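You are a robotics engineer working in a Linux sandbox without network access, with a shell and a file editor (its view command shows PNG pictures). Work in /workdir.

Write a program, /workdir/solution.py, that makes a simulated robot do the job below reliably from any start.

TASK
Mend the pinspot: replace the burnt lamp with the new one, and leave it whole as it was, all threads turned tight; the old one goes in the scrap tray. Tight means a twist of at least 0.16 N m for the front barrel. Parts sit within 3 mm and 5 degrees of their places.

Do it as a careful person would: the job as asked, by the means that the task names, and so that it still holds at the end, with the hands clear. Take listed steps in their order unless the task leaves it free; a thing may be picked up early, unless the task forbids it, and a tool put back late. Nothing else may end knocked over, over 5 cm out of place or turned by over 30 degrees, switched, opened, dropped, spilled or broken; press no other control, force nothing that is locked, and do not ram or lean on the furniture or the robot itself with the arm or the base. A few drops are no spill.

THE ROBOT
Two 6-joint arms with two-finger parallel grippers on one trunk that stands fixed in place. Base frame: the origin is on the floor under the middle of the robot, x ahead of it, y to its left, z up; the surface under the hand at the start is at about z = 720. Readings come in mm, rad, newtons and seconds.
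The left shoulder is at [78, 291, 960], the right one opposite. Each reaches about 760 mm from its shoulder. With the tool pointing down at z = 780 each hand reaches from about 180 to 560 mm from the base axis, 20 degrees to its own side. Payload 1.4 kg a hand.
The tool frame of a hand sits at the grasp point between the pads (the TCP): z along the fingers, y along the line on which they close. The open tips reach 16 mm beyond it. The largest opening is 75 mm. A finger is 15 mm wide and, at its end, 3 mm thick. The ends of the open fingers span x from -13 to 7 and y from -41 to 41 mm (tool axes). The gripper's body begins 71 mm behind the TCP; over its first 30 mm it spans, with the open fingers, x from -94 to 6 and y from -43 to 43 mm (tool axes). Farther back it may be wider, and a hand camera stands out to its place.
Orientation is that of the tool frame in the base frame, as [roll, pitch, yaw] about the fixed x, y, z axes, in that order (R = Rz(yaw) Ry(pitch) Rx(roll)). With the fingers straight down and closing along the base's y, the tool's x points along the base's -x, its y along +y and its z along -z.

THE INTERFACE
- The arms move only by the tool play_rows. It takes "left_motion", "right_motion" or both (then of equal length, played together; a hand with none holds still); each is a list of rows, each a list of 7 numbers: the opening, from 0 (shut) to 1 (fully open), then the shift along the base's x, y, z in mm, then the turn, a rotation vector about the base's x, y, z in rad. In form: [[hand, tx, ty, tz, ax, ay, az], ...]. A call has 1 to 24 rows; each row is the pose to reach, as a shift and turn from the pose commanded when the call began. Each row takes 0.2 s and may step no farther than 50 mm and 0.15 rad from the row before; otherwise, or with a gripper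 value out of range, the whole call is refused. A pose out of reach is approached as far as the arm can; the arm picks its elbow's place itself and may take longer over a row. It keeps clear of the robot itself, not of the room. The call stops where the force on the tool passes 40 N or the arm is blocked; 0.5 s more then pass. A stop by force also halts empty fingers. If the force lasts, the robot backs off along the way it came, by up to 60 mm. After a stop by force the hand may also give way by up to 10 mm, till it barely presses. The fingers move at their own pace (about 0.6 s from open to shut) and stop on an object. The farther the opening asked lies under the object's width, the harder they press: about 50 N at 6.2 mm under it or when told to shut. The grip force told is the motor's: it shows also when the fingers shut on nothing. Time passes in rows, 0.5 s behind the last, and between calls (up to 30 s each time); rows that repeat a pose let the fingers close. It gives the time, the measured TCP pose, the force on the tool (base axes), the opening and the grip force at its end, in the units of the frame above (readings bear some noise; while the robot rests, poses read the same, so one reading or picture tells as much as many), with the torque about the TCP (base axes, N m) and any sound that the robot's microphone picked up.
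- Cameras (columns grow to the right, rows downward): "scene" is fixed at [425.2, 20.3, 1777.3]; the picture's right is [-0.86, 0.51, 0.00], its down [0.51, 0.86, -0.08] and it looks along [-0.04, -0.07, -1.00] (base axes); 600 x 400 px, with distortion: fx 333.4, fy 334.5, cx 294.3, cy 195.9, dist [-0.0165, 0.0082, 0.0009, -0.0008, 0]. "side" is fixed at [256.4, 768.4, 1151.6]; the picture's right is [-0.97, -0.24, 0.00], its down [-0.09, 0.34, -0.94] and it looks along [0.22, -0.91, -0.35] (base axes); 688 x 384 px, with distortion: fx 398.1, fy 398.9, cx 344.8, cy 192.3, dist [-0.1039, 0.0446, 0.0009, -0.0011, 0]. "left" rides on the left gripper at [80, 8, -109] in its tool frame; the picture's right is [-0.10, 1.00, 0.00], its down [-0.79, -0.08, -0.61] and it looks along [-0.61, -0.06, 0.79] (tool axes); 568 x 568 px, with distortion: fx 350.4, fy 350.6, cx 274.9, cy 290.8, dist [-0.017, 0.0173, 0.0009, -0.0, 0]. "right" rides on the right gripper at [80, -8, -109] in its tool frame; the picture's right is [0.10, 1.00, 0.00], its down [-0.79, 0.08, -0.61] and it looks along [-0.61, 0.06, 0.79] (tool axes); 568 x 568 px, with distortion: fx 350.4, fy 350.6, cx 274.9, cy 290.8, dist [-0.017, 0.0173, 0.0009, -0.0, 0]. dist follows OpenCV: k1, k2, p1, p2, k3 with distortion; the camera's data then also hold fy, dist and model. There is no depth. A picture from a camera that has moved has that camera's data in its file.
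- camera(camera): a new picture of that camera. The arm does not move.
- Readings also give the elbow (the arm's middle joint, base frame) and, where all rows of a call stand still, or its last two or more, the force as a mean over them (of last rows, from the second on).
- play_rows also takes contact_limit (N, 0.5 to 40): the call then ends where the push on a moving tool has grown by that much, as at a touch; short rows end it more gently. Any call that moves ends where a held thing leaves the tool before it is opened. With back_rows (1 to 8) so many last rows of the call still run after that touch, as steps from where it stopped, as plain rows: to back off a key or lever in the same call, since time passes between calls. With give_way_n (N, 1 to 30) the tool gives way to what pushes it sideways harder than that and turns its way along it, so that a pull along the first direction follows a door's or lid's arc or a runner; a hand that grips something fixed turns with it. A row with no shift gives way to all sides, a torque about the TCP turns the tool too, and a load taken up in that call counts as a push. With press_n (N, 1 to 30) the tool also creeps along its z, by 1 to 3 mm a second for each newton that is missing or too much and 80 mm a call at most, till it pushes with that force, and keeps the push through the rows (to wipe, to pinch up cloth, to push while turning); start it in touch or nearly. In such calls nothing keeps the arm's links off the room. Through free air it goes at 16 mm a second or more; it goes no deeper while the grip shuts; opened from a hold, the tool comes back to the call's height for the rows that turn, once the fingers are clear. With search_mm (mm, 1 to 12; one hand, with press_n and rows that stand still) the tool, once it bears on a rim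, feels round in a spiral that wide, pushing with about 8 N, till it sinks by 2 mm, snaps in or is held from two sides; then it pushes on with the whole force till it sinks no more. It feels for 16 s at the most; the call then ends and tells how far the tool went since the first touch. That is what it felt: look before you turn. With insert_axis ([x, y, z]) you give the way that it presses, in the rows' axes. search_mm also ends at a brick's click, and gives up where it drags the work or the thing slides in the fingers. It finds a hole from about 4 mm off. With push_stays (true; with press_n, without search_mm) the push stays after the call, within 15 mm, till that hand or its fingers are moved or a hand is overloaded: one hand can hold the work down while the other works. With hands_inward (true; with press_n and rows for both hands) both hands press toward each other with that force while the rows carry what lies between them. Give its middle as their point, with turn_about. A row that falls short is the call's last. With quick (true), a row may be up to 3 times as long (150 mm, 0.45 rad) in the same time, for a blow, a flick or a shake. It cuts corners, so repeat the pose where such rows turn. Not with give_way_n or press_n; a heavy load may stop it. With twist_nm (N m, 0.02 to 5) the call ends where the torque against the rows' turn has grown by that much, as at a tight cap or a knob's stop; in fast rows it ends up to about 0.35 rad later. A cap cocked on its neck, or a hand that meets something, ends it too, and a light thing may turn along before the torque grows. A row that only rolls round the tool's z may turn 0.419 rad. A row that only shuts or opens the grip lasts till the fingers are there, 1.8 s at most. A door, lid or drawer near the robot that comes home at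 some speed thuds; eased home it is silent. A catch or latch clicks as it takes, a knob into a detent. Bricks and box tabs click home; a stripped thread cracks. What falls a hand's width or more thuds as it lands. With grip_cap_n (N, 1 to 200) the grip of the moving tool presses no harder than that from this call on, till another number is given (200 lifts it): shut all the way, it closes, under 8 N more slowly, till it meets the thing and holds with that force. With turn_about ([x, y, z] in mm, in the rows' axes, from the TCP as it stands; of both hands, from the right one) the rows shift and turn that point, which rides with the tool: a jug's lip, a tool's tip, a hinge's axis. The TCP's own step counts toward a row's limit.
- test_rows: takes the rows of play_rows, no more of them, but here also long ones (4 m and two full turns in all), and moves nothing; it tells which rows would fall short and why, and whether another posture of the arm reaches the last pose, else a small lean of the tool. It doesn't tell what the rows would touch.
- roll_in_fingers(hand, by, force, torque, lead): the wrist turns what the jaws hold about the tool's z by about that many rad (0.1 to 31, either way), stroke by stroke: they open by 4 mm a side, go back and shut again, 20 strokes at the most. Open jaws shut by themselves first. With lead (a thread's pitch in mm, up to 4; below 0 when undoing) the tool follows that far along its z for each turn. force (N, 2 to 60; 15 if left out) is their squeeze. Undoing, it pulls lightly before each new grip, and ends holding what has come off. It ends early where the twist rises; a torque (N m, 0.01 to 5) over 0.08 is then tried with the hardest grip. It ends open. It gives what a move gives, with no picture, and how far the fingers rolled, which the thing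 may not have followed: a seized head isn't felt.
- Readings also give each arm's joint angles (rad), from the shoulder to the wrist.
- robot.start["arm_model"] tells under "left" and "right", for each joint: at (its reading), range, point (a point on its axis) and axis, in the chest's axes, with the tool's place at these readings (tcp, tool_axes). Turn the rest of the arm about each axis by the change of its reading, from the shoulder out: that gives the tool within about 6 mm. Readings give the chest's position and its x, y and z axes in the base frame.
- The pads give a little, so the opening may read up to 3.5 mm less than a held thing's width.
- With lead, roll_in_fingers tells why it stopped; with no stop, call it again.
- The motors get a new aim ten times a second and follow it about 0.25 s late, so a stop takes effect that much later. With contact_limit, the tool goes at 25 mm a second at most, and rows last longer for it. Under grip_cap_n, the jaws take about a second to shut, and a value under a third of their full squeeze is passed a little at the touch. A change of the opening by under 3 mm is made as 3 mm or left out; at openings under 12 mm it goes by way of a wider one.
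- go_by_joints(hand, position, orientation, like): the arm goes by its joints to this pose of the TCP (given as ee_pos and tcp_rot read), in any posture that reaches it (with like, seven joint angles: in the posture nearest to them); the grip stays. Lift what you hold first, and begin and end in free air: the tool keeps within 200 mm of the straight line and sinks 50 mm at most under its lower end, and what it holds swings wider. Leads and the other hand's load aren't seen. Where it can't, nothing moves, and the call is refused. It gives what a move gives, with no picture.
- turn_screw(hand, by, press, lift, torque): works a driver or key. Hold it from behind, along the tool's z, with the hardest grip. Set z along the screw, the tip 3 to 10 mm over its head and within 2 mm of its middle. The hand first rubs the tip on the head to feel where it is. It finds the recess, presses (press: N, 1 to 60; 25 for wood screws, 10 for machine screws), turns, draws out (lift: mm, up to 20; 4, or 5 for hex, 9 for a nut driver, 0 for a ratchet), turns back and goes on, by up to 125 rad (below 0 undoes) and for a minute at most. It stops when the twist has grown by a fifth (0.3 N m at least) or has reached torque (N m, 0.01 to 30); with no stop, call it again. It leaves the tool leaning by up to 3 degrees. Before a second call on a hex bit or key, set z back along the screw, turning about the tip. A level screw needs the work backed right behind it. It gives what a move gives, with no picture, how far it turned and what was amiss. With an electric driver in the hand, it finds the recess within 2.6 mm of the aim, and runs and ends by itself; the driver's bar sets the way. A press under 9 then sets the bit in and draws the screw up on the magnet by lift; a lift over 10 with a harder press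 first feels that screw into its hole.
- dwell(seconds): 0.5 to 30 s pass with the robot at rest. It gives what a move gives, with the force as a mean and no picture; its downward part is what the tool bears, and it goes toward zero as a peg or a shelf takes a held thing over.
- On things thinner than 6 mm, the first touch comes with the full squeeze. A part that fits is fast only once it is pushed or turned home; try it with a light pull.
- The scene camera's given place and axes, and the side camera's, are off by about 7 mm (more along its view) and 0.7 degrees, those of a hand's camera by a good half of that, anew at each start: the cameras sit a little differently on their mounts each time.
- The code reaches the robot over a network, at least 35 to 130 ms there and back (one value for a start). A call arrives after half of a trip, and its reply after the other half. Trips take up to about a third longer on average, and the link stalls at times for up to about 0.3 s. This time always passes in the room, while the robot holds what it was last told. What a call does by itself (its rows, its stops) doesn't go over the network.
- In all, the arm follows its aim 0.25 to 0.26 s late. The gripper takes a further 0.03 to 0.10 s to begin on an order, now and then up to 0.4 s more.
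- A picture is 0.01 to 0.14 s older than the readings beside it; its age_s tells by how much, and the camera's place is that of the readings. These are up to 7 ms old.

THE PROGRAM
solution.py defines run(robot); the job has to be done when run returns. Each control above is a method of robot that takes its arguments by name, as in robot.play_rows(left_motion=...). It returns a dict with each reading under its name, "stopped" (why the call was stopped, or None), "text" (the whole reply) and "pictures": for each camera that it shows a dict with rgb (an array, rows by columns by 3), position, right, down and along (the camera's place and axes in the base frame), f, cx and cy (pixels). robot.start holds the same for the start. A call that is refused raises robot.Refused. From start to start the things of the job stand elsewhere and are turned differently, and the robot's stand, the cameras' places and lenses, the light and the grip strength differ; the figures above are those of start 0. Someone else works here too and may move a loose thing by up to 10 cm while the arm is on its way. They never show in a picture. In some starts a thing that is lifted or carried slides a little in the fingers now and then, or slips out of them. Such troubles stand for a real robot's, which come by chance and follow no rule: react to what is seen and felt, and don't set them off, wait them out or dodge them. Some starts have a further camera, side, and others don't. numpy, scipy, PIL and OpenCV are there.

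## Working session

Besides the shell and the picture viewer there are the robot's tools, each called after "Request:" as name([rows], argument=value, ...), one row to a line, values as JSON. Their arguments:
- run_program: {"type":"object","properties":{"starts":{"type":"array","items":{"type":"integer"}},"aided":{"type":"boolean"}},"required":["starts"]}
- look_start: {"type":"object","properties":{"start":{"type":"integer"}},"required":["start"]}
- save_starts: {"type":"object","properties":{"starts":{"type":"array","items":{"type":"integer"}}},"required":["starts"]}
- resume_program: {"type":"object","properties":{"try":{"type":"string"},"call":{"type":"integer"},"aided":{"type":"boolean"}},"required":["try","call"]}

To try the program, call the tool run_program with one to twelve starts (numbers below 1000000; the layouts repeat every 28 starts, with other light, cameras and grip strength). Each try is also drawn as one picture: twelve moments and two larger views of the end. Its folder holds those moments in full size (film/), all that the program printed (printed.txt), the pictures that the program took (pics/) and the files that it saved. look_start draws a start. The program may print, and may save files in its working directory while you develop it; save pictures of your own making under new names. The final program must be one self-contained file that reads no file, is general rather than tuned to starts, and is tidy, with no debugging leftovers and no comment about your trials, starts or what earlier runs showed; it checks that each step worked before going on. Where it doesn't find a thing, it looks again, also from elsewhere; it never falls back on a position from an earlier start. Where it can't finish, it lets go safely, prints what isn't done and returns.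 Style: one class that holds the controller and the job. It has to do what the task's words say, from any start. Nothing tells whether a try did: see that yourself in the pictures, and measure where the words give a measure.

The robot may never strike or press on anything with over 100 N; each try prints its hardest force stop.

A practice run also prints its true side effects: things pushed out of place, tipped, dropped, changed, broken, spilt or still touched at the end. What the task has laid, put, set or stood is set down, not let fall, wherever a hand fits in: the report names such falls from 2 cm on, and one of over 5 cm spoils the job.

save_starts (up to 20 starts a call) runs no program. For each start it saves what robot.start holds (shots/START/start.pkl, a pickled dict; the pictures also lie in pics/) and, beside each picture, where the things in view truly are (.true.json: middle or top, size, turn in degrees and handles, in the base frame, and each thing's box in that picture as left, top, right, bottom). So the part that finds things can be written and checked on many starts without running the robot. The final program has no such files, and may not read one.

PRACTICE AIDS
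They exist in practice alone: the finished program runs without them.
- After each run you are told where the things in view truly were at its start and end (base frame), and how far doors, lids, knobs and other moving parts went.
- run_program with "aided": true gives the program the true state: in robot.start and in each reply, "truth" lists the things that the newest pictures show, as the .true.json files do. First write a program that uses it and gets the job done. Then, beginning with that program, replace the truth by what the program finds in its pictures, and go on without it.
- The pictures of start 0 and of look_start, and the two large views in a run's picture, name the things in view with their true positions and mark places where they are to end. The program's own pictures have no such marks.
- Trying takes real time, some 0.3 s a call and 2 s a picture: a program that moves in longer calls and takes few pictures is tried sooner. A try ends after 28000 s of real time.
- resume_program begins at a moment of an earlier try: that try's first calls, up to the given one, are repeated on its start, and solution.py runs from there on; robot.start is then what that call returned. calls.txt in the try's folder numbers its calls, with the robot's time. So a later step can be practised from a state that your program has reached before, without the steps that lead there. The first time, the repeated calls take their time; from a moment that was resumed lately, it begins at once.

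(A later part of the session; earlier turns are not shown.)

```bash
cd /workdir; sed -n 1,400p src/6_job.py
```

```text
    # ------------------------------------------------------------ keeping track of things

    def lost(self):
        return [part for part in self.parts if not (part.pose or part in self.fitted + [self.left.held, self.right.held])]

    def part_lens_from_tube(self):
        self.parts[2:3] = self.tube, self.lens

    def held_pose(self, arm, tool=None):
        p, R = tool or (arm.p, arm.R)
        return p + R @ arm.grasp.p, R @ arm.grasp.R

    def past_load(self, arm, view):
        """The view, less what the held part hides."""
        return masked(view, round_pieces(arm.held.profile, *self.held_pose(arm))) if arm.held else view

    def sight_pinspot(self, arm, view):
        view = self.past_load(arm, view)
        fit = self.fit_pinspot(view, self.pinspot, 6) or self.search_pinspot(view)
        if not fit:
            raise RuntimeError("the pinspot is not where it was")
        self.pinspot = fit

    def sight_seated(self, view, part, doubt=1, height=3):
        """Fit a part that sits on the pinspot; its rise is how far it stands proud of its seat."""
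        p, R = self.seat_of(part)
        model = round_edges(part.profile, 17 if part.profile is LAMP else 0)
        shift = best_shift(view, model, p, R, lattice(R, (2 * doubt, 2 * doubt, 2 * height), (1, 1, 1)))[0]
        fit = fit_pose([(view, model)], p + shift, R, trust([doubt, doubt, height], .5, R), (5, 3, 2, 2), (p, R))
        fit.rise = (fit.p - p) @ R[:, 2]
        return fit

    def side_view(self, arm):
        """The other camera's view past this hand, shifted so that both cameras agree on where the socket is."""
        view = masked(self.look(self.other(arm)), [arm.p + hull @ arm.R.T for hull in fingers(arm.opening) + [PALM]])
        fit = self.fit_pinspot(self.past_load(arm, view), self.pinspot, 6)
        if not fit:
            return None
        self.say('  side', round(fit.score, 2), fit.count, fit.p - self.pinspot.p)
        view.place = view.place + self.pinspot.p - fit.p + (self.pinspot.R - fit.R)[:, 2] * SOCKET_TOP
        return view

    def fit_held(self, part, foot, axes, views, sunk=0):
        """Fit a part in the fingers: it may have slid between the pads and swung about them."""
        (p, R), model, fits = views[0].tool, round_edges(part.profile, sunk), []
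        for swung in (None, 0, 8, -8, 16, -16, 26, -26):
            turn = rotation(R[:, 1] * (swung or 0) * DEG)
            start, along = p + turn @ (foot - p), turn @ axes[:, 2]
            if swung is not None:
                slides = lattice(np.c_[along, R[:, 1], cross(along, R[:, 1])], (32, 0, 12), (1, 1, 1))
                start = start + best_shift(views[0], model, start, turn @ axes, slides)[0]
            fits.append(fit_pose([(view, model) for view in views if view], start, turn @ axes, trust([8, .7, 8], [.8, 8, .8], R)))
        return max(fits, key=lambda fit: fit.score + .05 * (fit is fits[0]))

    def sight_grasp(self, arm, view, side=None, sunk=0):
        """See how the part truly sits in the fingers. Returns whether it is seen."""
        self.check_hold(arm)
        (p, R), (foot, axes) = view.tool, self.held_pose(arm, view.tool)
        fit, tips = self.fit_held(arm.held, foot, axes, (view, side), sunk), p + R[:, 2] * 3 - axes[:, 2] * 12
        if arm.held is self.stack and colour_share(view, self.lens, tips, axes) > .3:  # the lens has come down to the fingertips
            fit = self.fit_held(self.stack, tips - axes[:, 2] * 48.6, axes, [view])
            below = masked(view, coloured_pieces(self.stack, fit.p, fit.R))
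            tube = fit_pose([(below, round_edges(STACK))], fit.p, fit.R, trust(.5, .5), [2])
            self.say('  lens', round(colour_share(view, self.stack, fit.p, fit.R), 2), 'tube', round(tube.score, 2), tube.count)
            if tube.score < .3 or colour_share(view, self.stack, fit.p, fit.R) < .3:
                lens = self.fit_held(self.lens, tips, axes, [view])
                self.part_lens_from_tube()
                arm.held, arm.grasp = self.lens, Record(p=(lens.p - p) @ R, R=R.T @ lens.R)
                raise RuntimeError("the lens tube slipped out from under the lens")
        if fit.score > .35:
            arm.regrip |= abs((fit.p - foot) @ axes[:, 2]) > 16
            arm.grasp = Record(p=(fit.p - p) @ R, R=R.T @ fit.R)
        self.say('  grasp', round(fit.score, 2), arm.grasp.p, arm.grasp.R[:, 2] / DEG, 'SLID' * bool(norm(fit.p - foot) > 9))
        return fit.score > .35

    def sight_loose(self, view, part, guess=None, afresh=False):
        """Find a part on the table: where it is guessed to be, or near there, or anywhere in the view."""
        high, fits = self.heights(part), []
        top = round_pieces(SOCKET, self.pinspot.p, self.pinspot.R) + [round_hull(on.profile, *self.seat_of(on)) for on in self.fitted]
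        known = shadow(view, self.things(part), 4) & (view.colours == DARK) | shadow(view, top, 4)
        view = Record(**{**vars(view), "colours": np.where(known, UNSEEN, view.colours)})
        where = cv2.dilate(np.uint8(self.bare), disc(21)) * (high < (15 if part.strays > 1 else 10))
        if self.tray and part is not self.lamp:
            where |= self.in_tray(CELLS) & (high < 10)
        if guess:
            shift = best_shift(view, round_edges(part.profile), guess.p, guess.R, lattice(np.eye(3), (6, 6, 0), (1, 1, 1)))[0]
            fits = [fit_resting(view, part, p, guess.R, self.pinspot) for p in (guess.p + shift, guess.p)]
            fits = [fit for fit in fits if (fit.merit > 1.05 or fit.edges > .55) and fit.count > 40]
            where = where * (norm(CELLS - guess.p[:2]) < (40 if fits else 140))
        if afresh or all(fit.edges < .5 for fit in fits):
            fits += find_round(view, part, where, self.pinspot)
        fit = max(fits, key=lambda fit: fit.merit, default=None)
        if fit and part is self.barrel and part.strays and abs(fit.R[2, 2]) > .9:
            middle = middle_of(part, fit)
            fit.p, fit.R = resting_pose(part, middle - UP * 46, 0, 0 if shows_ledge(view, middle) else np.pi)
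        self.say('  loose', part.name, fit and (middle_of(part, fit), fit.R[:, 2], round(fit.score, 2), round(fit.merit, 2)))
        return fit

    def in_tray(self, places):
        return (abs((places[..., :2] - self.tray.p[:2]) @ self.tray.R[:2, :2]) < [68, 48]).all(-1)

    def scrapped(self):
        return bool(self.laid and self.burnt.pose and self.tray and self.in_tray(middle_of(self.burnt, self.burnt.pose)))

    def sight_tray(self, view):
        for guess in find_rectangles(from_above(view, TABLE + 28), RED, (75, 55), 1):
            corners = guess.p + lattice(guess.R, (70, 50, 0), (70, 50, 1)) + UP * 18
            if guess.score > .6 and pick(~view.blind, project(view, corners), False).sum() > 6:
                self.tray = guess
                return True
        return False

    def is_seated(self, arm, part):
        """Has the part fallen back into its place on the pinspot?"""
        view = self.review_pinspot(arm)
        fit = self.sight_seated(view, part)
        self.say('  fell back?', round(fit.score, 2), fit.count, round(fit.rise, 1), round(colour_share(view, part, fit.p, fit.R), 2))
        return fit.score > (.45 if colour_share(view, part, fit.p, fit.R) > .5 else .6)

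    def search(self, arm, part):
        """Look for a part on the pinspot and all over the table, until two views from different sides agree."""
        part.strays += 1
        if self.entry() < part.seat + part.profile[-1, 1] and self.is_seated(arm, part):
            self.fitted.append(part)
            return
        for view in self.survey(arm, (0, .5, -.5)[(part.strays - 1) // 2 % 3]):
            self.chart(view)
            guess = self.sight_loose(view, part)
            for turn in (0, .7, -.7) if guess else ():
                place = middle_of(part, guess)
                view = self.look_at(arm, place, 240, self.radial(arm, place) + turn * arm.side, (5, 20, 35))
                fit = view and self.sight_loose(view, part, guess, True)
                if fit and fit.merit > 1.25 - .1 * part.strays and norm(middle_of(part, fit) - place) < 14:
                    self.chart(view)
                    self.block = find_block(view) or self.block
                    part.pose = fit
                    return
                guess = fit or guess
        if part is self.stack:
            self.part_lens_from_tube()
        else:
            part.arm = self.other(arm)
            raise RuntimeError(f"the {part.name} is nowhere in sight")

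    # ------------------------------------------------------------ taking and laying

    def grips(self, arm, part, p, R):
        """Ways to take a part so that it can be held upright, best first: tool axes, height on the part and opening."""
        width, top = 2 * part.profile[:, 0].max(), R[:, 2]
        if top[2] < -.9:
            return []
        if top[2] < .9:
            return [(leaning(heading(top), lean * DEG - part.tilts[1]), part.waist, min(width + room, 75))
                    for room in (18, 11) for lean in (48, 54, 60)]
        pressing = part is self.lamp and part in self.fitted  # a steep hand is the stiffest
        over = self.pinspot.p + UP * (part.waist + (part.seat if pressing else part.lift))
        leans = [lean * DEG for lean in ((10, 16, 22, 28, 34) if pressing else part.leans)
                 if posture(arm, over, leaning(self.radial(arm, over), lean * DEG), margin=.2) is not None]
        turns = (20, 35, 0, 50, -20) if part is self.burnt else (0, 20, -20, 40, -40, 60, -60)
        return [(leaning(self.radial(arm, p) + turn * DEG, lean), part.waist, min(width + 24, 75)) for lean in leans for turn in turns]

    def rough_grips(self, arm, part, p, R):
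        """Ways to take a part only to lay it down better."""
        top = R[:, 2]
        if abs(top[2]) > .9:
            axes = [leaning(self.radial(arm, p) + turn * DEG, lean * DEG)
                    for lean in ((25, 10, 40) if top[2] > 0 else (46, 38, -40, 25, 10)) for turn in FORWARD + SIDEWAYS]
        else:
            axes = [rotation(top * bank * DEG) @ leaning(heading(top) + turn, lean * DEG)
                    for bank in (0, 14, -14, 26, -26, 38, -38) for lean in (0, 15, -15, 30, 42) for turn in (0, np.pi)]
        heights = (part.waist, 10, 4) if part.profile is LAMP else (part.waist, 10)
        return [(tool, height, min(girth(part.profile, height) + room, 75)) for room in (18, 11) for height in heights for tool in axes]

    def plan_grip(self, arm, part, p, R, grips, margin=3, without=None):
        """The first of the grips that is within reach and leaves the hand room."""
        high, floor = self.heights(part, without), np.clip(round_hull(part.profile, p, R)[:, 2].min() - TABLE, -3, 0)
        for axes, height, opening in grips:
            place = p + R[:, 2] * height - axes @ [-2, 0, part.bite]
            shallow = max(0, floor + 3 - self.room(arm, [(place, axes)], None, opening, loaded=False)) / -axes[2, 2]
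            place = place - axes[:, 2] * shallow
            poses = [(place - axes[:, 2] * back, axes) for back in (0, 15, 30, 60)]
            if shallow < max(12 - part.bite, 4) and self.room(arm, poses, high, opening, margin, False) > floor + 1 \
                    and all(posture(arm, *pose, margin=.06) is not None for pose in (poses[0], poses[-1], (place + UP * 30, axes))):
                return Record(p=place, R=axes, before=poses[-1][0], opening=opening, width=girth(part.profile, height))
        return None

    def in_the_way(self, arm, part):
        """The loose part that has to be moved before the hand has room to grip this one, if there is such."""
        p, R = part.pose.p, part.pose.R
        grips = self.grips(arm, part, p, R) + self.rough_grips(arm, part, p, R)
        near = [other for other in self.parts[1:] if other is not part and other.pose and norm(other.pose.p - p) < 180]
        if near and not self.plan_grip(arm, part, p, R, grips, 0):
            return next((other for other in near if self.plan_grip(arm, part, p, R, grips, 0, other)), None)
        return None

    def close_on(self, arm, part, width):
        self.set_jaws(arm, 0, part.squeeze)
        if not -4.5 < arm.opening - width < 2.5:
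            if part in self.fitted:
                self.fitted.remove(part)
            raise RuntimeError(f"the fingers did not close on the {part.name}")

    def take(self, arm, part):
        """Go to a part on the pinspot or on the table, look at it once more, and grip it."""
        seen = False
        for _ in range(6):
            p, R = self.seat_of(part) if part in self.fitted else (part.pose.p, part.pose.R)
            grip = self.plan_grip(arm, part, p, R, self.grips(arm, part, p, R))
            if not grip and part is self.tube and R[2, 2] < .9:  # its two ends are alike
                p, R = p + R[:, 2] * TUBE[-1, 1], R * [1, -1, -1]
                grip = self.plan_grip(arm, part, p, R, self.grips(arm, part, p, R))
            arm.regrip = not grip or R[2, 2] < .9 and part is not self.lamp
            if not grip and part not in self.fitted:
                rough = self.rough_grips(arm, part, p, R)
                grip = self.plan_grip(arm, part, p, R, rough) or self.plan_grip(arm, part, p, R, rough, 0)
            if not grip:
                part.arm = self.other(arm)
                raise RuntimeError(f"the {arm.name} hand finds no way to grip the {part.name}")
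            if seen and norm(grip.before - arm.p) < 25 and norm(turn_of(grip.R @ arm.R.T)) < .25:
                break
            arm.jaws = 1.0
            self.travel(arm, grip.before, grip.R)
            view, seen = self.look(arm), True
            if part in self.fitted:
                self.sight_pinspot(arm, view)
            else:
                self.block = find_block(view) or self.block
                part.pose = self.sight_loose(view, part, part.pose)
                if not part.pose:
                    raise RuntimeError(f"the {part.name} is not where it was")
        else:
            raise RuntimeError(f"the {part.name} does not keep its place")
        arm.goal, arm.jaws = arm.q, grip.opening / 75
        self.move(arm, grip.p - grip.R[:, 2] * 35, grip.R, 12)
        self.settle(arm, grip.p - grip.R[:, 2] * 35, grip.R, 1.5)
        self.move(arm, grip.p, grip.R, 8)
        self.settle(arm, grip.p, grip.R, 1, 2)
        self.say('  at grip', arm.p - grip.p)
        if part not in self.fitted:
            self.check_arrival(arm, grip.p, grip.R, 10)
        self.close_on(arm, part, grip.width)
        axes = arm.R.T @ R
        axes = swing(axes[:, 2], unit(axes[:, 2] * [1, 0, 1])) @ axes
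        arm.held, arm.grasp = part, Record(p=(p - arm.p) @ arm.R * [1, 0, 1], R=axes)

    def upright_lean(self, arm):
        """The lean of the tool at which the held part stands upright."""
        return np.arctan2(-arm.grasp.R[0, 2], -arm.grasp.R[2, 2])

    def holding(self, arm, p, azimuth, tilt=0, up=UP):
        """The tool's pose that has the held part's foot at p and its top tilted toward the azimuth."""
        R = leaning(azimuth, self.upright_lean(arm) - tilt)
        R = swing(R @ arm.grasp.R[:, 2], up * np.cos(tilt) + level(azimuth) * np.sin(tilt)) @ R
        return p - R @ arm.grasp.p, R

    def let_go(self, arm):
        """Open the fingers and draw them back."""
        self.relax(arm)
        self.set_jaws(arm, min(arm.opening + 18, 75))
        arm.held, arm.goal, arm.regrip = None, arm.q, False
        self.move(arm, arm.p - arm.R[:, 2] * 35 + UP * 25, pace=12)

    def free_spots(self, arm):
        """Places on the arm's side of the pinspot with bare table round them, best first."""
        free = self.bare & (self.heights() == 0) & (CELLS[..., 0] > 235)
        room = cv2.distanceTransform(free.astype(np.uint8), cv2.DIST_L2, 5) * CELL
        aside, ahead = (CELLS[..., 1] - self.pinspot.p[1]) * arm.side, norm(CELLS - arm.base[:2])
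        merit = np.minimum(room, 85) - .1 * norm(CELLS - self.pinspot.p[:2]) - .15 * abs(ahead - 400) + .3 * np.minimum(aside - 60, 0)
        return [np.r_[CELLS[i], TABLE] for i in peaks(np.where(room > 42, merit, -999), -999, 12, 40)]

    def set_down(self, arm, places):
        """Set the held part down at the first of these places, azimuths and tilts that the hand can get to."""
        part, high = arm.held, self.heights(arm.held)

        def pose(place, azimuth, tilt, height):
            p, R = self.holding(arm, resting_pose(part, place, azimuth, tilt)[0], azimuth, tilt)
            if part is self.lens:  # the fingertips may reach past it
                height += np.clip(4 - self.room(arm, [(p, R)], None, loaded=False), 0, 17)
            return p + UP * height, R

        arm.goal = arm.q
        for target in places:
            p, R = pose(*target, 0)
            if posture(arm, p, R, margin=.08) is not None and self.room(arm, [(p, R)], high, arm.opening + 18, 9, False) > 2 \
                    and posture(arm, p - R[:, 2] * 35 + UP * 25, R, margin=0) is not None and self.route(arm, *pose(*target, 40), high):
                break
        else:
            raise RuntimeError(f"there is no place to set the {part.name} down")
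        self.travel(arm, *pose(*target, 40))
        self.sight_grasp(arm, self.look(arm))
        self.move(arm, *pose(*target, 8), 10)
        arm.goal = arm.q
        self.move(arm, *pose(*target, -6), 4)
        self.check_hold(arm)
        self.say('  at spot', arm.p - pose(*target, 0)[0])
        self.check_arrival(arm, *pose(*target, 0), 16)
        p, R = resting_pose(part, *target)
        part.pose = Record(p=np.r_[self.held_pose(arm)[0][:2], p[2]], R=R)
        self.let_go(arm)
        part.pose = self.sight_loose(self.look(arm), part, part.pose)

    def check_hold(self, arm):
        if arm.opening < 10:
            raise RuntimeError(f"the {arm.held.name} slipped out of the fingers")

    def park(self, arm):
        """Set the held part down in the open, as near to upright as the grip allows and turned so that it is good to take.
        One that is upside down is leant over until it sinks onto its side."""
        part, spots, lying = arm.held, self.free_spots(arm), arm.held.tilts[1]
        leant = (lying, 100 * DEG) if part is self.lens else (lying, 105 * DEG, 120 * DEG)
        tilts = [(0, 0)] * (part.profile is not LAMP) + [(side * tilt, side * lying) for tilt in leant for side in (1, -1)] + [(np.pi, np.pi)]

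        def places():
            for (tilt, rest), choosy in product(tilts, (True, False)):
                if abs(wrap(self.upright_lean(arm) - tilt - 5 * DEG)) < 58 * DEG:
                    for spot, turn in product(spots, SIDEWAYS * bool(tilt) + FORWARD):
                        azimuth = self.radial(arm, spot) + turn * DEG
                        pose = resting_pose(part, spot, azimuth, rest)
                        grips = self.grips(arm, part, *pose)[:1 if tilt else None] or self.rough_grips(arm, part, *pose)[:10]
                        if not choosy or self.plan_grip(arm, part, *pose, grips):
                            yield spot, azimuth, tilt

        self.set_down(arm, places())

    # ------------------------------------------------------------ work on the pinspot

    def foot_height(self, arm):
        return (self.held_pose(arm)[0] - self.pinspot.p) @ self.pinspot.R[:, 2]

    def on_axis(self, arm, height, azimuth, aside=0, tilt=0):
        up = self.pinspot.R[:, 2]
        return self.holding(arm, self.pinspot.p + aside + up * height, azimuth, tilt, up)

    def azimuths(self, arm, stations):
        """The run of azimuths, about the arm's own, over which it can hold the part on the pinspot's axis
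        at all of these heights and cants. It keeps as far within the arm's reach as a wide run allows."""
        radial = self.radial(arm, self.pinspot.p)
        for margin in (.35, .2, .1):
            run = []
            for azimuth in radial + np.arange(-65, 66, 5) * DEG:
                poses = [self.on_axis(arm, height, azimuth, 0, cant) for height, cant in stations]
                if all(posture(arm, *pose, margin=margin) is not None for pose in poses):
                    run.append(azimuth)
                elif run and azimuth > radial:
                    break
                else:
                    run = []
            if len(run) > 10:
                break
        return run

    def azimuth(self, arm):
        radial = self.radial(arm, arm.p)
        return radial + wrap(heading(cross(arm.R[:, 1], UP)) - radial)

    def sweep(self, arm, start, end, height, rise=0, **options):
        """Swing the hand round the pinspot's axis."""
        way = [arm.goal]
        for share in np.linspace(0, 1, 2 + int(abs(end - start) / .1)):
            way.append(nearest(arm, *self.on_axis(arm, height + share * rise, start + share * (end - start)), way[-1]))
        self.follow(arm, way, **options)

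    def grip_again(self, arm, start):
        """Open the fingers, swing back to the start of a stroke and grip the barrel again."""
        self.relax(arm)
        self.set_jaws(arm, 75)
        arm.held, arm.goal = None, arm.q
        self.sweep(arm, self.azimuth(arm), start, self.barrel.seat + 2)
        fit = self.fit_pinspot(self.look(arm), self.pinspot, 4, least=.45)
        self.say('  restroke', fit and (fit.p - self.pinspot.p, round(fit.score, 2), fit.count))
        if not fit:
            raise RuntimeError("the pinspot is not where it was")
        self.pinspot = fit
        p, R = self.on_axis(arm, self.barrel.seat + 2, start)
        self.settle(arm, p, R, 1.2, 1)
        self.check_arrival(arm, p, R, 12)
        self.close_on(arm, self.barrel, 2 * BARREL[2, 0])
        arm.held = self.barrel

    def comes_up(self, arm):
        """Pull lightly. Does the held part follow?"""
        before = self.foot_height(arm)
        self.relax(arm)
        self.push(arm, 6.5)
        self.say('  pull', round(self.foot_height(arm) - before, 1), arm.force, arm.opening)
        return self.foot_height(arm) > before + 4

    def strokes(self, arm):
        """The azimuths between which the hand can turn the barrel."""
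        run = self.azimuths(arm, ((self.barrel.seat - 4, 0), (self.barrel.seat + 20, 0)))
        if len(run) < 9:
            raise RuntimeError(f"the {arm.name} arm does not reach round the pinspot")
        return run[0], run[-1]

    def unscrew(self, arm):
        """Turn the barrel back, and from the last turn of its thread on try after each stroke whether it is free."""
        start, end = self.strokes(arm)
        while self.wound > 2 * np.pi or not self.comes_up(arm):
            if self.wound < -THREAD:
```

```bash
cd /workdir; sed -n 400,771p src/6_job.py
```

```text
            if self.wound < -THREAD:
                raise RuntimeError("the front barrel does not come off")
            self.grip_again(arm, start)
            self.sweep(arm, start, end, self.foot_height(arm) + 2, 2)
            self.wound -= end - start
        self.wound = 0.0

    def tighten(self, arm, end):
        """Twist the barrel on by degrees, up to this azimuth. The joints' friction shows in the torque,
        so it has to hold against three times the twist that counts as tight."""
        self.set_jaws(arm, 0, 40)
        azimuth, height = self.azimuth(arm), self.foot_height(arm) - 2
        while azimuth > end:
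            step = (1.5 if arm.torque[2] > TIGHT else 4) * DEG
            self.sweep(arm, azimuth, azimuth - step, height, hold=3)
            self.check_hold(arm)
            azimuth, self.wound = azimuth - step, self.wound + step
            self.say('  tighten', round(self.wound / DEG), arm.torque * 100, arm.opening)
            if arm.torque[2] > 3 * TIGHT:
                return True
        return False

    def screw_on(self, arm):
        """Turn the barrel home: swiftly while its thread runs free, by degrees near the end and where it binds."""
        self.take(arm, self.barrel)
        end, start = self.strokes(arm)
        for _ in np.arange(0, 2 * THREAD, start - end):
            self.grip_again(arm, start)
            swift = min(start - end, THREAD - 40 * DEG - self.wound)
            if swift > 0:
                self.sweep(arm, start, start - swift, self.foot_height(arm) - 3, -3, twist_nm=.25)
                self.wound += start - self.azimuth(arm)
                self.say('  stroke', arm.force, arm.torque * 100, arm.opening, self.reply['stopped'])
            if (swift < start - end or self.reply["stopped"]) and self.tighten(arm, end):
                self.let_go(arm)
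                self.tight = True
                return
        raise RuntimeError("the front barrel does not come tight")

    def hold_down(self, arm, other):
        """Press on the pinspot's plate with shut fingers. The hand lies on its side, to leave the other one room."""
        high, beside = self.heights(), other.p + hand_points(other.opening) @ other.R.T
        for tip, lean, turn in product(([-32, 34, 13], [-38, 42, 13]), (45, 38, 52, 32), (-60, -50, -70, -40, -80)):
            R = self.pinspot.R @ leaning(turn * DEG, lean * DEG) @ rotation(UP * np.pi / 2)
            p = self.pinspot.p + self.pinspot.R @ tip - R @ [-1.5, 0, 16]
            before = p - R[:, 2] * 60 + UP * 25
            if posture(arm, p, R, margin=.1) is not None and self.room(arm, [(p + UP * 4, R)], high, 0, 3) > 0 \
                    and norm(beside[:, None] - p - hand_points(0) @ R.T).min() > 22 and self.route(arm, before, R, high):
                break
        else:
            raise RuntimeError(f"the {arm.name} hand finds no room to hold the pinspot down")
        arm.jaws = 0
        self.travel(arm, before, R)
        self.move(arm, p + UP * 8, R, 10)
        self.settle(arm, p + UP * 8, R, 1.5, 2)
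        self.move(arm, p - UP * 3, R, 5)
        for force in (3, 6, 9, 11):
            self.push(arm, -force)
        self.say('  hold', tip, turn, lean, arm.p - p, arm.force)
        if arm.force[2] < 6 or abs(arm.p[2] - p[2]) > 10:
            arm.shunned.append((p, R))
            raise RuntimeError(f"the {arm.name} hand does not bear on the pinspot's plate")

    def withdraw(self, arm):
        """Ease off, and draw the hand back from what it was at."""
        self.relax(arm)
        self.move(arm, arm.p - arm.R[:, 2] * 45 + UP * 25, pace=12)

    def unplug(self, arm):
        """Pull the lamp out of its socket while the other hand holds the pinspot down."""
        self.hold_down(self.left, arm)
        before = self.foot_height(arm)
        for force in np.arange(4, 30, 2.5):
            if self.foot_height(arm) > before + 8 or not self.push(arm, force):
                break
            self.say('  unplug', force, round(self.foot_height(arm) - before, 1), arm.force, arm.opening)
            self.check_hold(arm)
        if self.foot_height(arm) < before + 8 or arm.force[2] < -10:
            self.relax(arm)
            raise RuntimeError("the burnt lamp does not come out")
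        self.withdraw(self.left)

    def plug_in(self, arm):
        """Press the lamp home until it snaps in. If that is not heard, try it with a light pull."""
        self.take(arm, self.lamp)
        for force in np.arange(6, 30, 2.5):
            if self.snapped or not self.push(arm, -force):
                break
            self.say('  plug', force, round(self.foot_height(arm), 1), arm.force, arm.opening, self.snapped)
        if not self.snapped and self.comes_up(arm):
            self.lamp.arm = arm
            self.fitted.pop()
            raise RuntimeError("the new lamp does not snap in")
        self.plugged = True
        self.let_go(arm)

    def lift_off(self, arm):
        """Draw the held part straight up until its foot is seen to clear what stands on the pinspot."""
        clear = self.entry() + 22
        run = self.azimuths(arm, ((arm.held.seat, 0), (clear + 25, 0))) or [self.radial(arm, self.pinspot.p)]
        start, height = self.azimuth(arm), self.foot_height(arm) + 4
        end = np.clip(start, run[0], run[-1])
        arm.goal = arm.q
        self.sweep(arm, start, end, height, 4)
        for _ in range(3):
            arm.goal = arm.q
            self.move(arm, *self.on_axis(arm, max(clear, self.foot_height(arm)) + 4, end), 8)
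            self.sight_grasp(arm, self.look(arm))
            self.say('  lifted', round(self.foot_height(arm) - self.entry(), 1))
            if self.foot_height(arm) > clear - 6:
                return
        raise RuntimeError(f"the {arm.held.name} does not come clear")

    def entry(self):
        """The height of the pinspot as it stands."""
        return max([SOCKET_TOP] + [part.seat + part.profile[-1, 1] for part in self.fitted])

    def line_up(self, arm, doubt):
        """Look how the held part and the pinspot truly stand."""
        view = self.look(arm)
        if arm.held is self.lamp:  # its swing between the pads shows only from the side
            self.sight_pinspot(arm, view)
            seen = self.sight_grasp(arm, view, self.side_view(arm), self.entry() + 2 - self.foot_height(arm))
        elif arm.held in (self.barrel, self.lens):  # they go by the top of what is there
            seen, below = self.sight_grasp(arm, view), self.stack if arm.held is self.barrel else self.tube
            fit = self.sight_seated(self.past_load(arm, view), below, doubt, doubt / 5)
            self.say('  below', round(fit.score, 2), round(fit.rise, 1))
            if fit.score < .45:
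                raise RuntimeError(f"the {below.name} is not where it was")
            self.pinspot.p = fit.p - self.pinspot.R[:, 2] * below.seat
        else:
            seen = self.sight_grasp(arm, view)
            self.sight_pinspot(arm, view)
        if not seen or arm.regrip and self.foot_height(arm) > self.entry() - 4:
            raise RuntimeError(f"the {arm.held.name} no longer sits well in the fingers")
        self.say('  line up', self.held_pose(arm)[0] - self.pinspot.p, 'pin', round(self.pinspot.score, 2), self.pinspot.count, self.pinspot.p, self.pinspot.R[:2, 2] / DEG)

    def off_axis(self, arm, height=0):
        """The way from the pinspot's axis to the held part's foot, or to a point this far up the part."""
        p, R = self.held_pose(arm)
        way, up = p + R[:, 2] * height - self.pinspot.p, self.pinspot.R[:, 2]
        return way - up * (way @ up)

    def is_down(self, arm):
        return self.foot_height(arm) < arm.held.seat + arm.held.proud and norm(self.off_axis(arm, arm.held.waist / 2)) < 7

    def is_home(self, arm):
        """Is the held part down in its place? The lamp may have snapped in, or swung in the fingers on its way."""
        if arm.held is not self.lamp or self.foot_height(arm) > self.entry() - 4:
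            return self.is_down(arm)
        if not self.snapped:
            self.relax(arm)
            self.line_up(arm, 1)
        return self.snapped or self.is_down(arm) or not self.comes_up(arm)

    def lower(self, arm, height, azimuth, aside=0, cant=0, step=6):
        """Lower the held part's foot to this height by steps, keeping it on its line, until it bears on something."""
        aim = (self.held_pose(arm, true_pose(arm, arm.goal))[0] - self.pinspot.p) @ self.pinspot.R[:, 2]
        now, drift, waits = self.foot_height(arm), np.zeros(3), 0
        while now > height:
            waiting = 0 < now - self.entry() < 8 and norm(drift) > 1 and waits < 3
            before, aim, waits = now, aim - (1 if waiting else step), waits + waiting
            self.move(arm, *self.on_axis(arm, aim, azimuth, aside + arm.lead, cant), 4 + step / 4)
            self.check_hold(arm)
            now = self.foot_height(arm)
            drift = self.off_axis(arm) - aside
            arm.lead = np.clip(arm.lead - .6 * drift, -5, 5)
            self.say('    lower', round(now - self.entry(), 1), 'lag', round(now - aim, 1), 'drift', (drift @ rotation(UP * azimuth))[:2], arm.force)
            if norm(drift) > 6 and now < self.entry() or before - now < 1.5 and (now - aim > 20 or arm.force[2] > 2 and now < self.entry() + 3):
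                return False
        return True

    def enter(self, arm):
        """Lower the held part into its place. It starts canted, so that its rim guides it like a chamfer."""
        part, entry = arm.held, self.entry()
        runs = {sense: self.azimuths(arm, ((part.seat - 8, 0), (entry + 32, 0), (entry + 9, sense * part.cant * DEG))) for sense in (1, -1)}
        sense = max(runs, key=lambda sense: min(len(runs[sense]), 8))
        if not runs[sense]:
            raise RuntimeError(f"the {arm.name} arm does not reach the pinspot")
        azimuth, cant = runs[sense][len(runs[sense]) // 2], sense * part.cant * DEG
        self.travel(arm, *self.on_axis(arm, entry + 32, azimuth))
        if part is self.lamp:
            self.look_at(self.other(arm), self.pinspot.p + UP * 85, 290, azimuth + arm.side * 80 * DEG, (35, 45, 25))
        self.line_up(arm, 5)
        for short, side in ((1, 0), (1.5, 0), (1.2, 1.2), (1.2, -1.2), (.5, 0), (2, 0)):
            arm.goal = arm.q
            self.move(arm, *self.on_axis(arm, entry + 18, azimuth), 8)
            self.line_up(arm, 1)
            across = cross(UP, level(azimuth)) * side
            aside = across - level(azimuth) * sense * short * part.short
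            self.settle(arm, *self.on_axis(arm, entry + 15, azimuth, aside, cant), 1.5, 3)
            arm.goal, arm.lead = arm.q, np.zeros(3)
            if not self.lower(arm, entry - part.dip, azimuth, aside, cant, 5) and self.foot_height(arm) > entry - part.dip:
                self.zigzag(arm, level(azimuth) * sense * 4 - self.off_axis(arm))
                self.say('    zigzag', sense, round(self.foot_height(arm) - entry, 1), (self.off_axis(arm) @ rotation(UP * azimuth))[:2])
            if self.foot_height(arm) < entry - 1.5 and norm(self.off_axis(arm) - aside) < 6:
                self.lower(arm, entry - part.dip - 5, azimuth, across, cant / 2)
                if self.lower(arm, part.seat + part.proud + 12, azimuth, step=10):
                    self.lower(arm, part.seat - 3, azimuth)
                if self.foot_height(arm) > part.seat + part.proud - 2:
                    self.rock(arm)
                    self.lower(arm, part.seat - 3, azimuth, step=4)
                if self.is_home(arm):
                    return
            self.relax(arm)
        raise RuntimeError(f"the {part.name} does not go into its place")

    # ------------------------------------------------------------ the job

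    def prepare(self, arm):
        """Calibrate the arm and chart its half of the table."""
        self.calibrate_camera(arm)
        self.calibrate_joints(arm)
        for _, view in zip(range(4), self.survey(arm)):
            self.chart(view)
            self.sight_tray(view)
            self.block = find_block(view) or self.block
        arm.calibrated = True
        self.say(arm.name, 'ready', arm.offsets / DEG, self.pinspot.p)

    def remove(self, arm, part):
        self.take(arm, part)
        if part is self.barrel:
            self.unscrew(arm)
        elif part.profile is LAMP:
            self.unplug(arm)
        self.fitted.pop()
        self.lift_off(arm)

    def fetch(self, arm, part):
        """Take a part up from the table."""
        self.take(arm, part)
        part.pose = None
        self.move(arm, arm.p + UP * 35, pace=10)
        self.check_hold(arm)

    def review_tray(self, arm):
        """Look where the scrap tray stands now. Returns the view."""
        near = (self.look_at(arm, self.tray.p, distance, self.radial(arm, self.tray.p), (5, 20, 35)) for distance in (300, 380) if self.tray)
        for view in chain(near, self.survey(arm)):
            if view and self.sight_tray(view):
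                return view
        raise RuntimeError("the scrap tray is nowhere in sight")

    def scrap(self, arm):
        self.review_tray(arm)
        radial = self.radial(arm, self.tray.p)
        self.set_down(arm, [(self.tray.p + UP * 4 - level(radial + turn * DEG) * back, radial + turn * DEG, tilt)
                            for tilt in (LAMP_LIES, -LAMP_LIES, np.pi, 60 * DEG, 45 * DEG, 0)
                            for back in (0, 12) for turn in (0, 30, -30, 60, -60, 85, -85)])
        self.laid = True
        self.burnt.pose = self.sight_loose(self.review_tray(arm), self.burnt, self.burnt.pose) or self.burnt.pose
        self.say('  scrapped', self.burnt.pose and (self.burnt.pose.p, round(self.burnt.pose.merit, 2)), self.scrapped())

    def install(self, arm):
        self.snapped = False
        self.enter(arm)
        self.fitted.append(arm.held)
        self.let_go(arm)

    def advance(self):
        """Do the next thing that the state of the work calls for. Returns False when all is done."""
        lost = self.lost()
        if not self.left.calibrated:
            self.prepare(self.use(self.left))
        elif lost and lost[0].arm.calibrated:
            self.search(self.use(lost[0].arm), lost[0])
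        elif not self.right.calibrated:
            self.prepare(self.use(self.right))
        elif self.burnt in self.fitted:
            if self.right.held:
                self.park(self.use(self.right))
            else:
                self.remove(self.use(self.right), self.fitted[-1])
        elif not self.scrapped():
            if self.right.held:
                self.scrap(self.use(self.right))
            else:
                self.laid = True  # should it have fallen into the tray, one try at laying it down will do
                self.fetch(self.use(self.right), self.burnt)
        elif self.lamp in self.fitted and not self.plugged:
            self.plug_in(self.use(self.left if self.pinspot.p[1] > 0 else self.right))
        elif self.barrel not in self.fitted:
            part = self.parts[1 + len(self.fitted)]
            arm = self.use(part.arm)
            if not arm.held:
                self.fetch(arm, self.in_the_way(arm, part) or part)
            elif arm.regrip or arm.held is not part:
                self.park(arm)
            else:
                self.install(arm)
        elif not self.tight:
            self.screw_on(self.use(self.right))
        else:
            self.retire(self.right)
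            return False
        return True

    def review_pinspot(self, arm):
        """Look where the pinspot stands now. Returns the view."""
        for turn in (0, .6, -.6, None, 0, .6):
            if turn is None:
                self.pinspot = self.find_pinspot(arm)
                continue
            view = self.look_at(arm, self.pinspot.p + UP * 70, 250 + 40 * bool(arm.held), self.radial(arm, self.pinspot.p) + turn, (25, 40, 10))
            fit = view and (self.fit_pinspot(view, self.pinspot, 12) or self.search_pinspot(view))
            if fit:
                self.pinspot = self.fit_pinspot(view, fit, 6) or fit
                return view
        raise RuntimeError("the pinspot is nowhere in sight")

    def get_clear(self, arm):
        """After a setback, bring the hand into the clear."""
        self.relax(arm)
        if arm.held and arm.opening > 10:
            arm.regrip = True
            near = norm(self.off_axis(arm)) < 25 and self.foot_height(arm) < self.entry() + 10
            if arm.held in self.fitted or near and (self.is_down(arm) or not self.comes_up(arm)):
                self.fitted += [arm.held] * (arm.held not in self.fitted)
                self.let_go(arm)
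            elif near:
                self.lift_off(arm)
            return
        if arm.jaws == 0 and arm.opening > 3:
            self.set_jaws(arm, min(arm.opening + 18, 75))
        arm.held, arm.regrip = None, False
        if self.room(arm, [(arm.p, arm.R)], self.heights()) < 15:
            self.withdraw(arm)

    def recover(self):
        """Get both hands clear, and see how the pinspot stands."""
        for arm in (self.left, self.right):
            if not arm.retired:
                self.get_clear(arm)
        if self.working.calibrated and not self.lost():
            self.review_pinspot(self.use(self.working))

    def give_up(self):
        """Set down what is held, take the hands away, and tell what is left to do."""
        for arm in (self.working, self.left, self.right):
            for step in (self.get_clear, self.park, self.get_clear, self.retire):
                try:
                    if arm.held or step != self.park:
                        step(arm)
                except Exception as trouble:
                    print(f"Setback: {trouble}.")
        tasks = {"taking the burnt lamp out": self.burnt not in self.fitted, "scrapping it": self.scrapped(),
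                 "plugging the new lamp in": self.plugged, "putting tube and lens back": self.plugged and self.parts[-2] in self.fitted,
                 "screwing the front barrel on tight": self.tight}
        print("Not done: " + ", ".join(task for task, done in tasks.items() if not done) + ".")

    def run(self):
        setbacks, upset = 0, False
        for _ in range(100):
            try:
                if upset:
                    self.recover()
                upset = False
                if not self.advance():
                    print("The pinspot is mended.")
                    return
            except Exception as trouble:
                self.say('Traceback' * (type(trouble) is not RuntimeError) and __import__('traceback').format_exc())
                print(f"Setback: {trouble}.")
                setbacks, upset = setbacks + 1, True
                if setbacks > 15:
                    break
        self.give_up()


def run(robot):
    PinspotRepair(robot).run()
```

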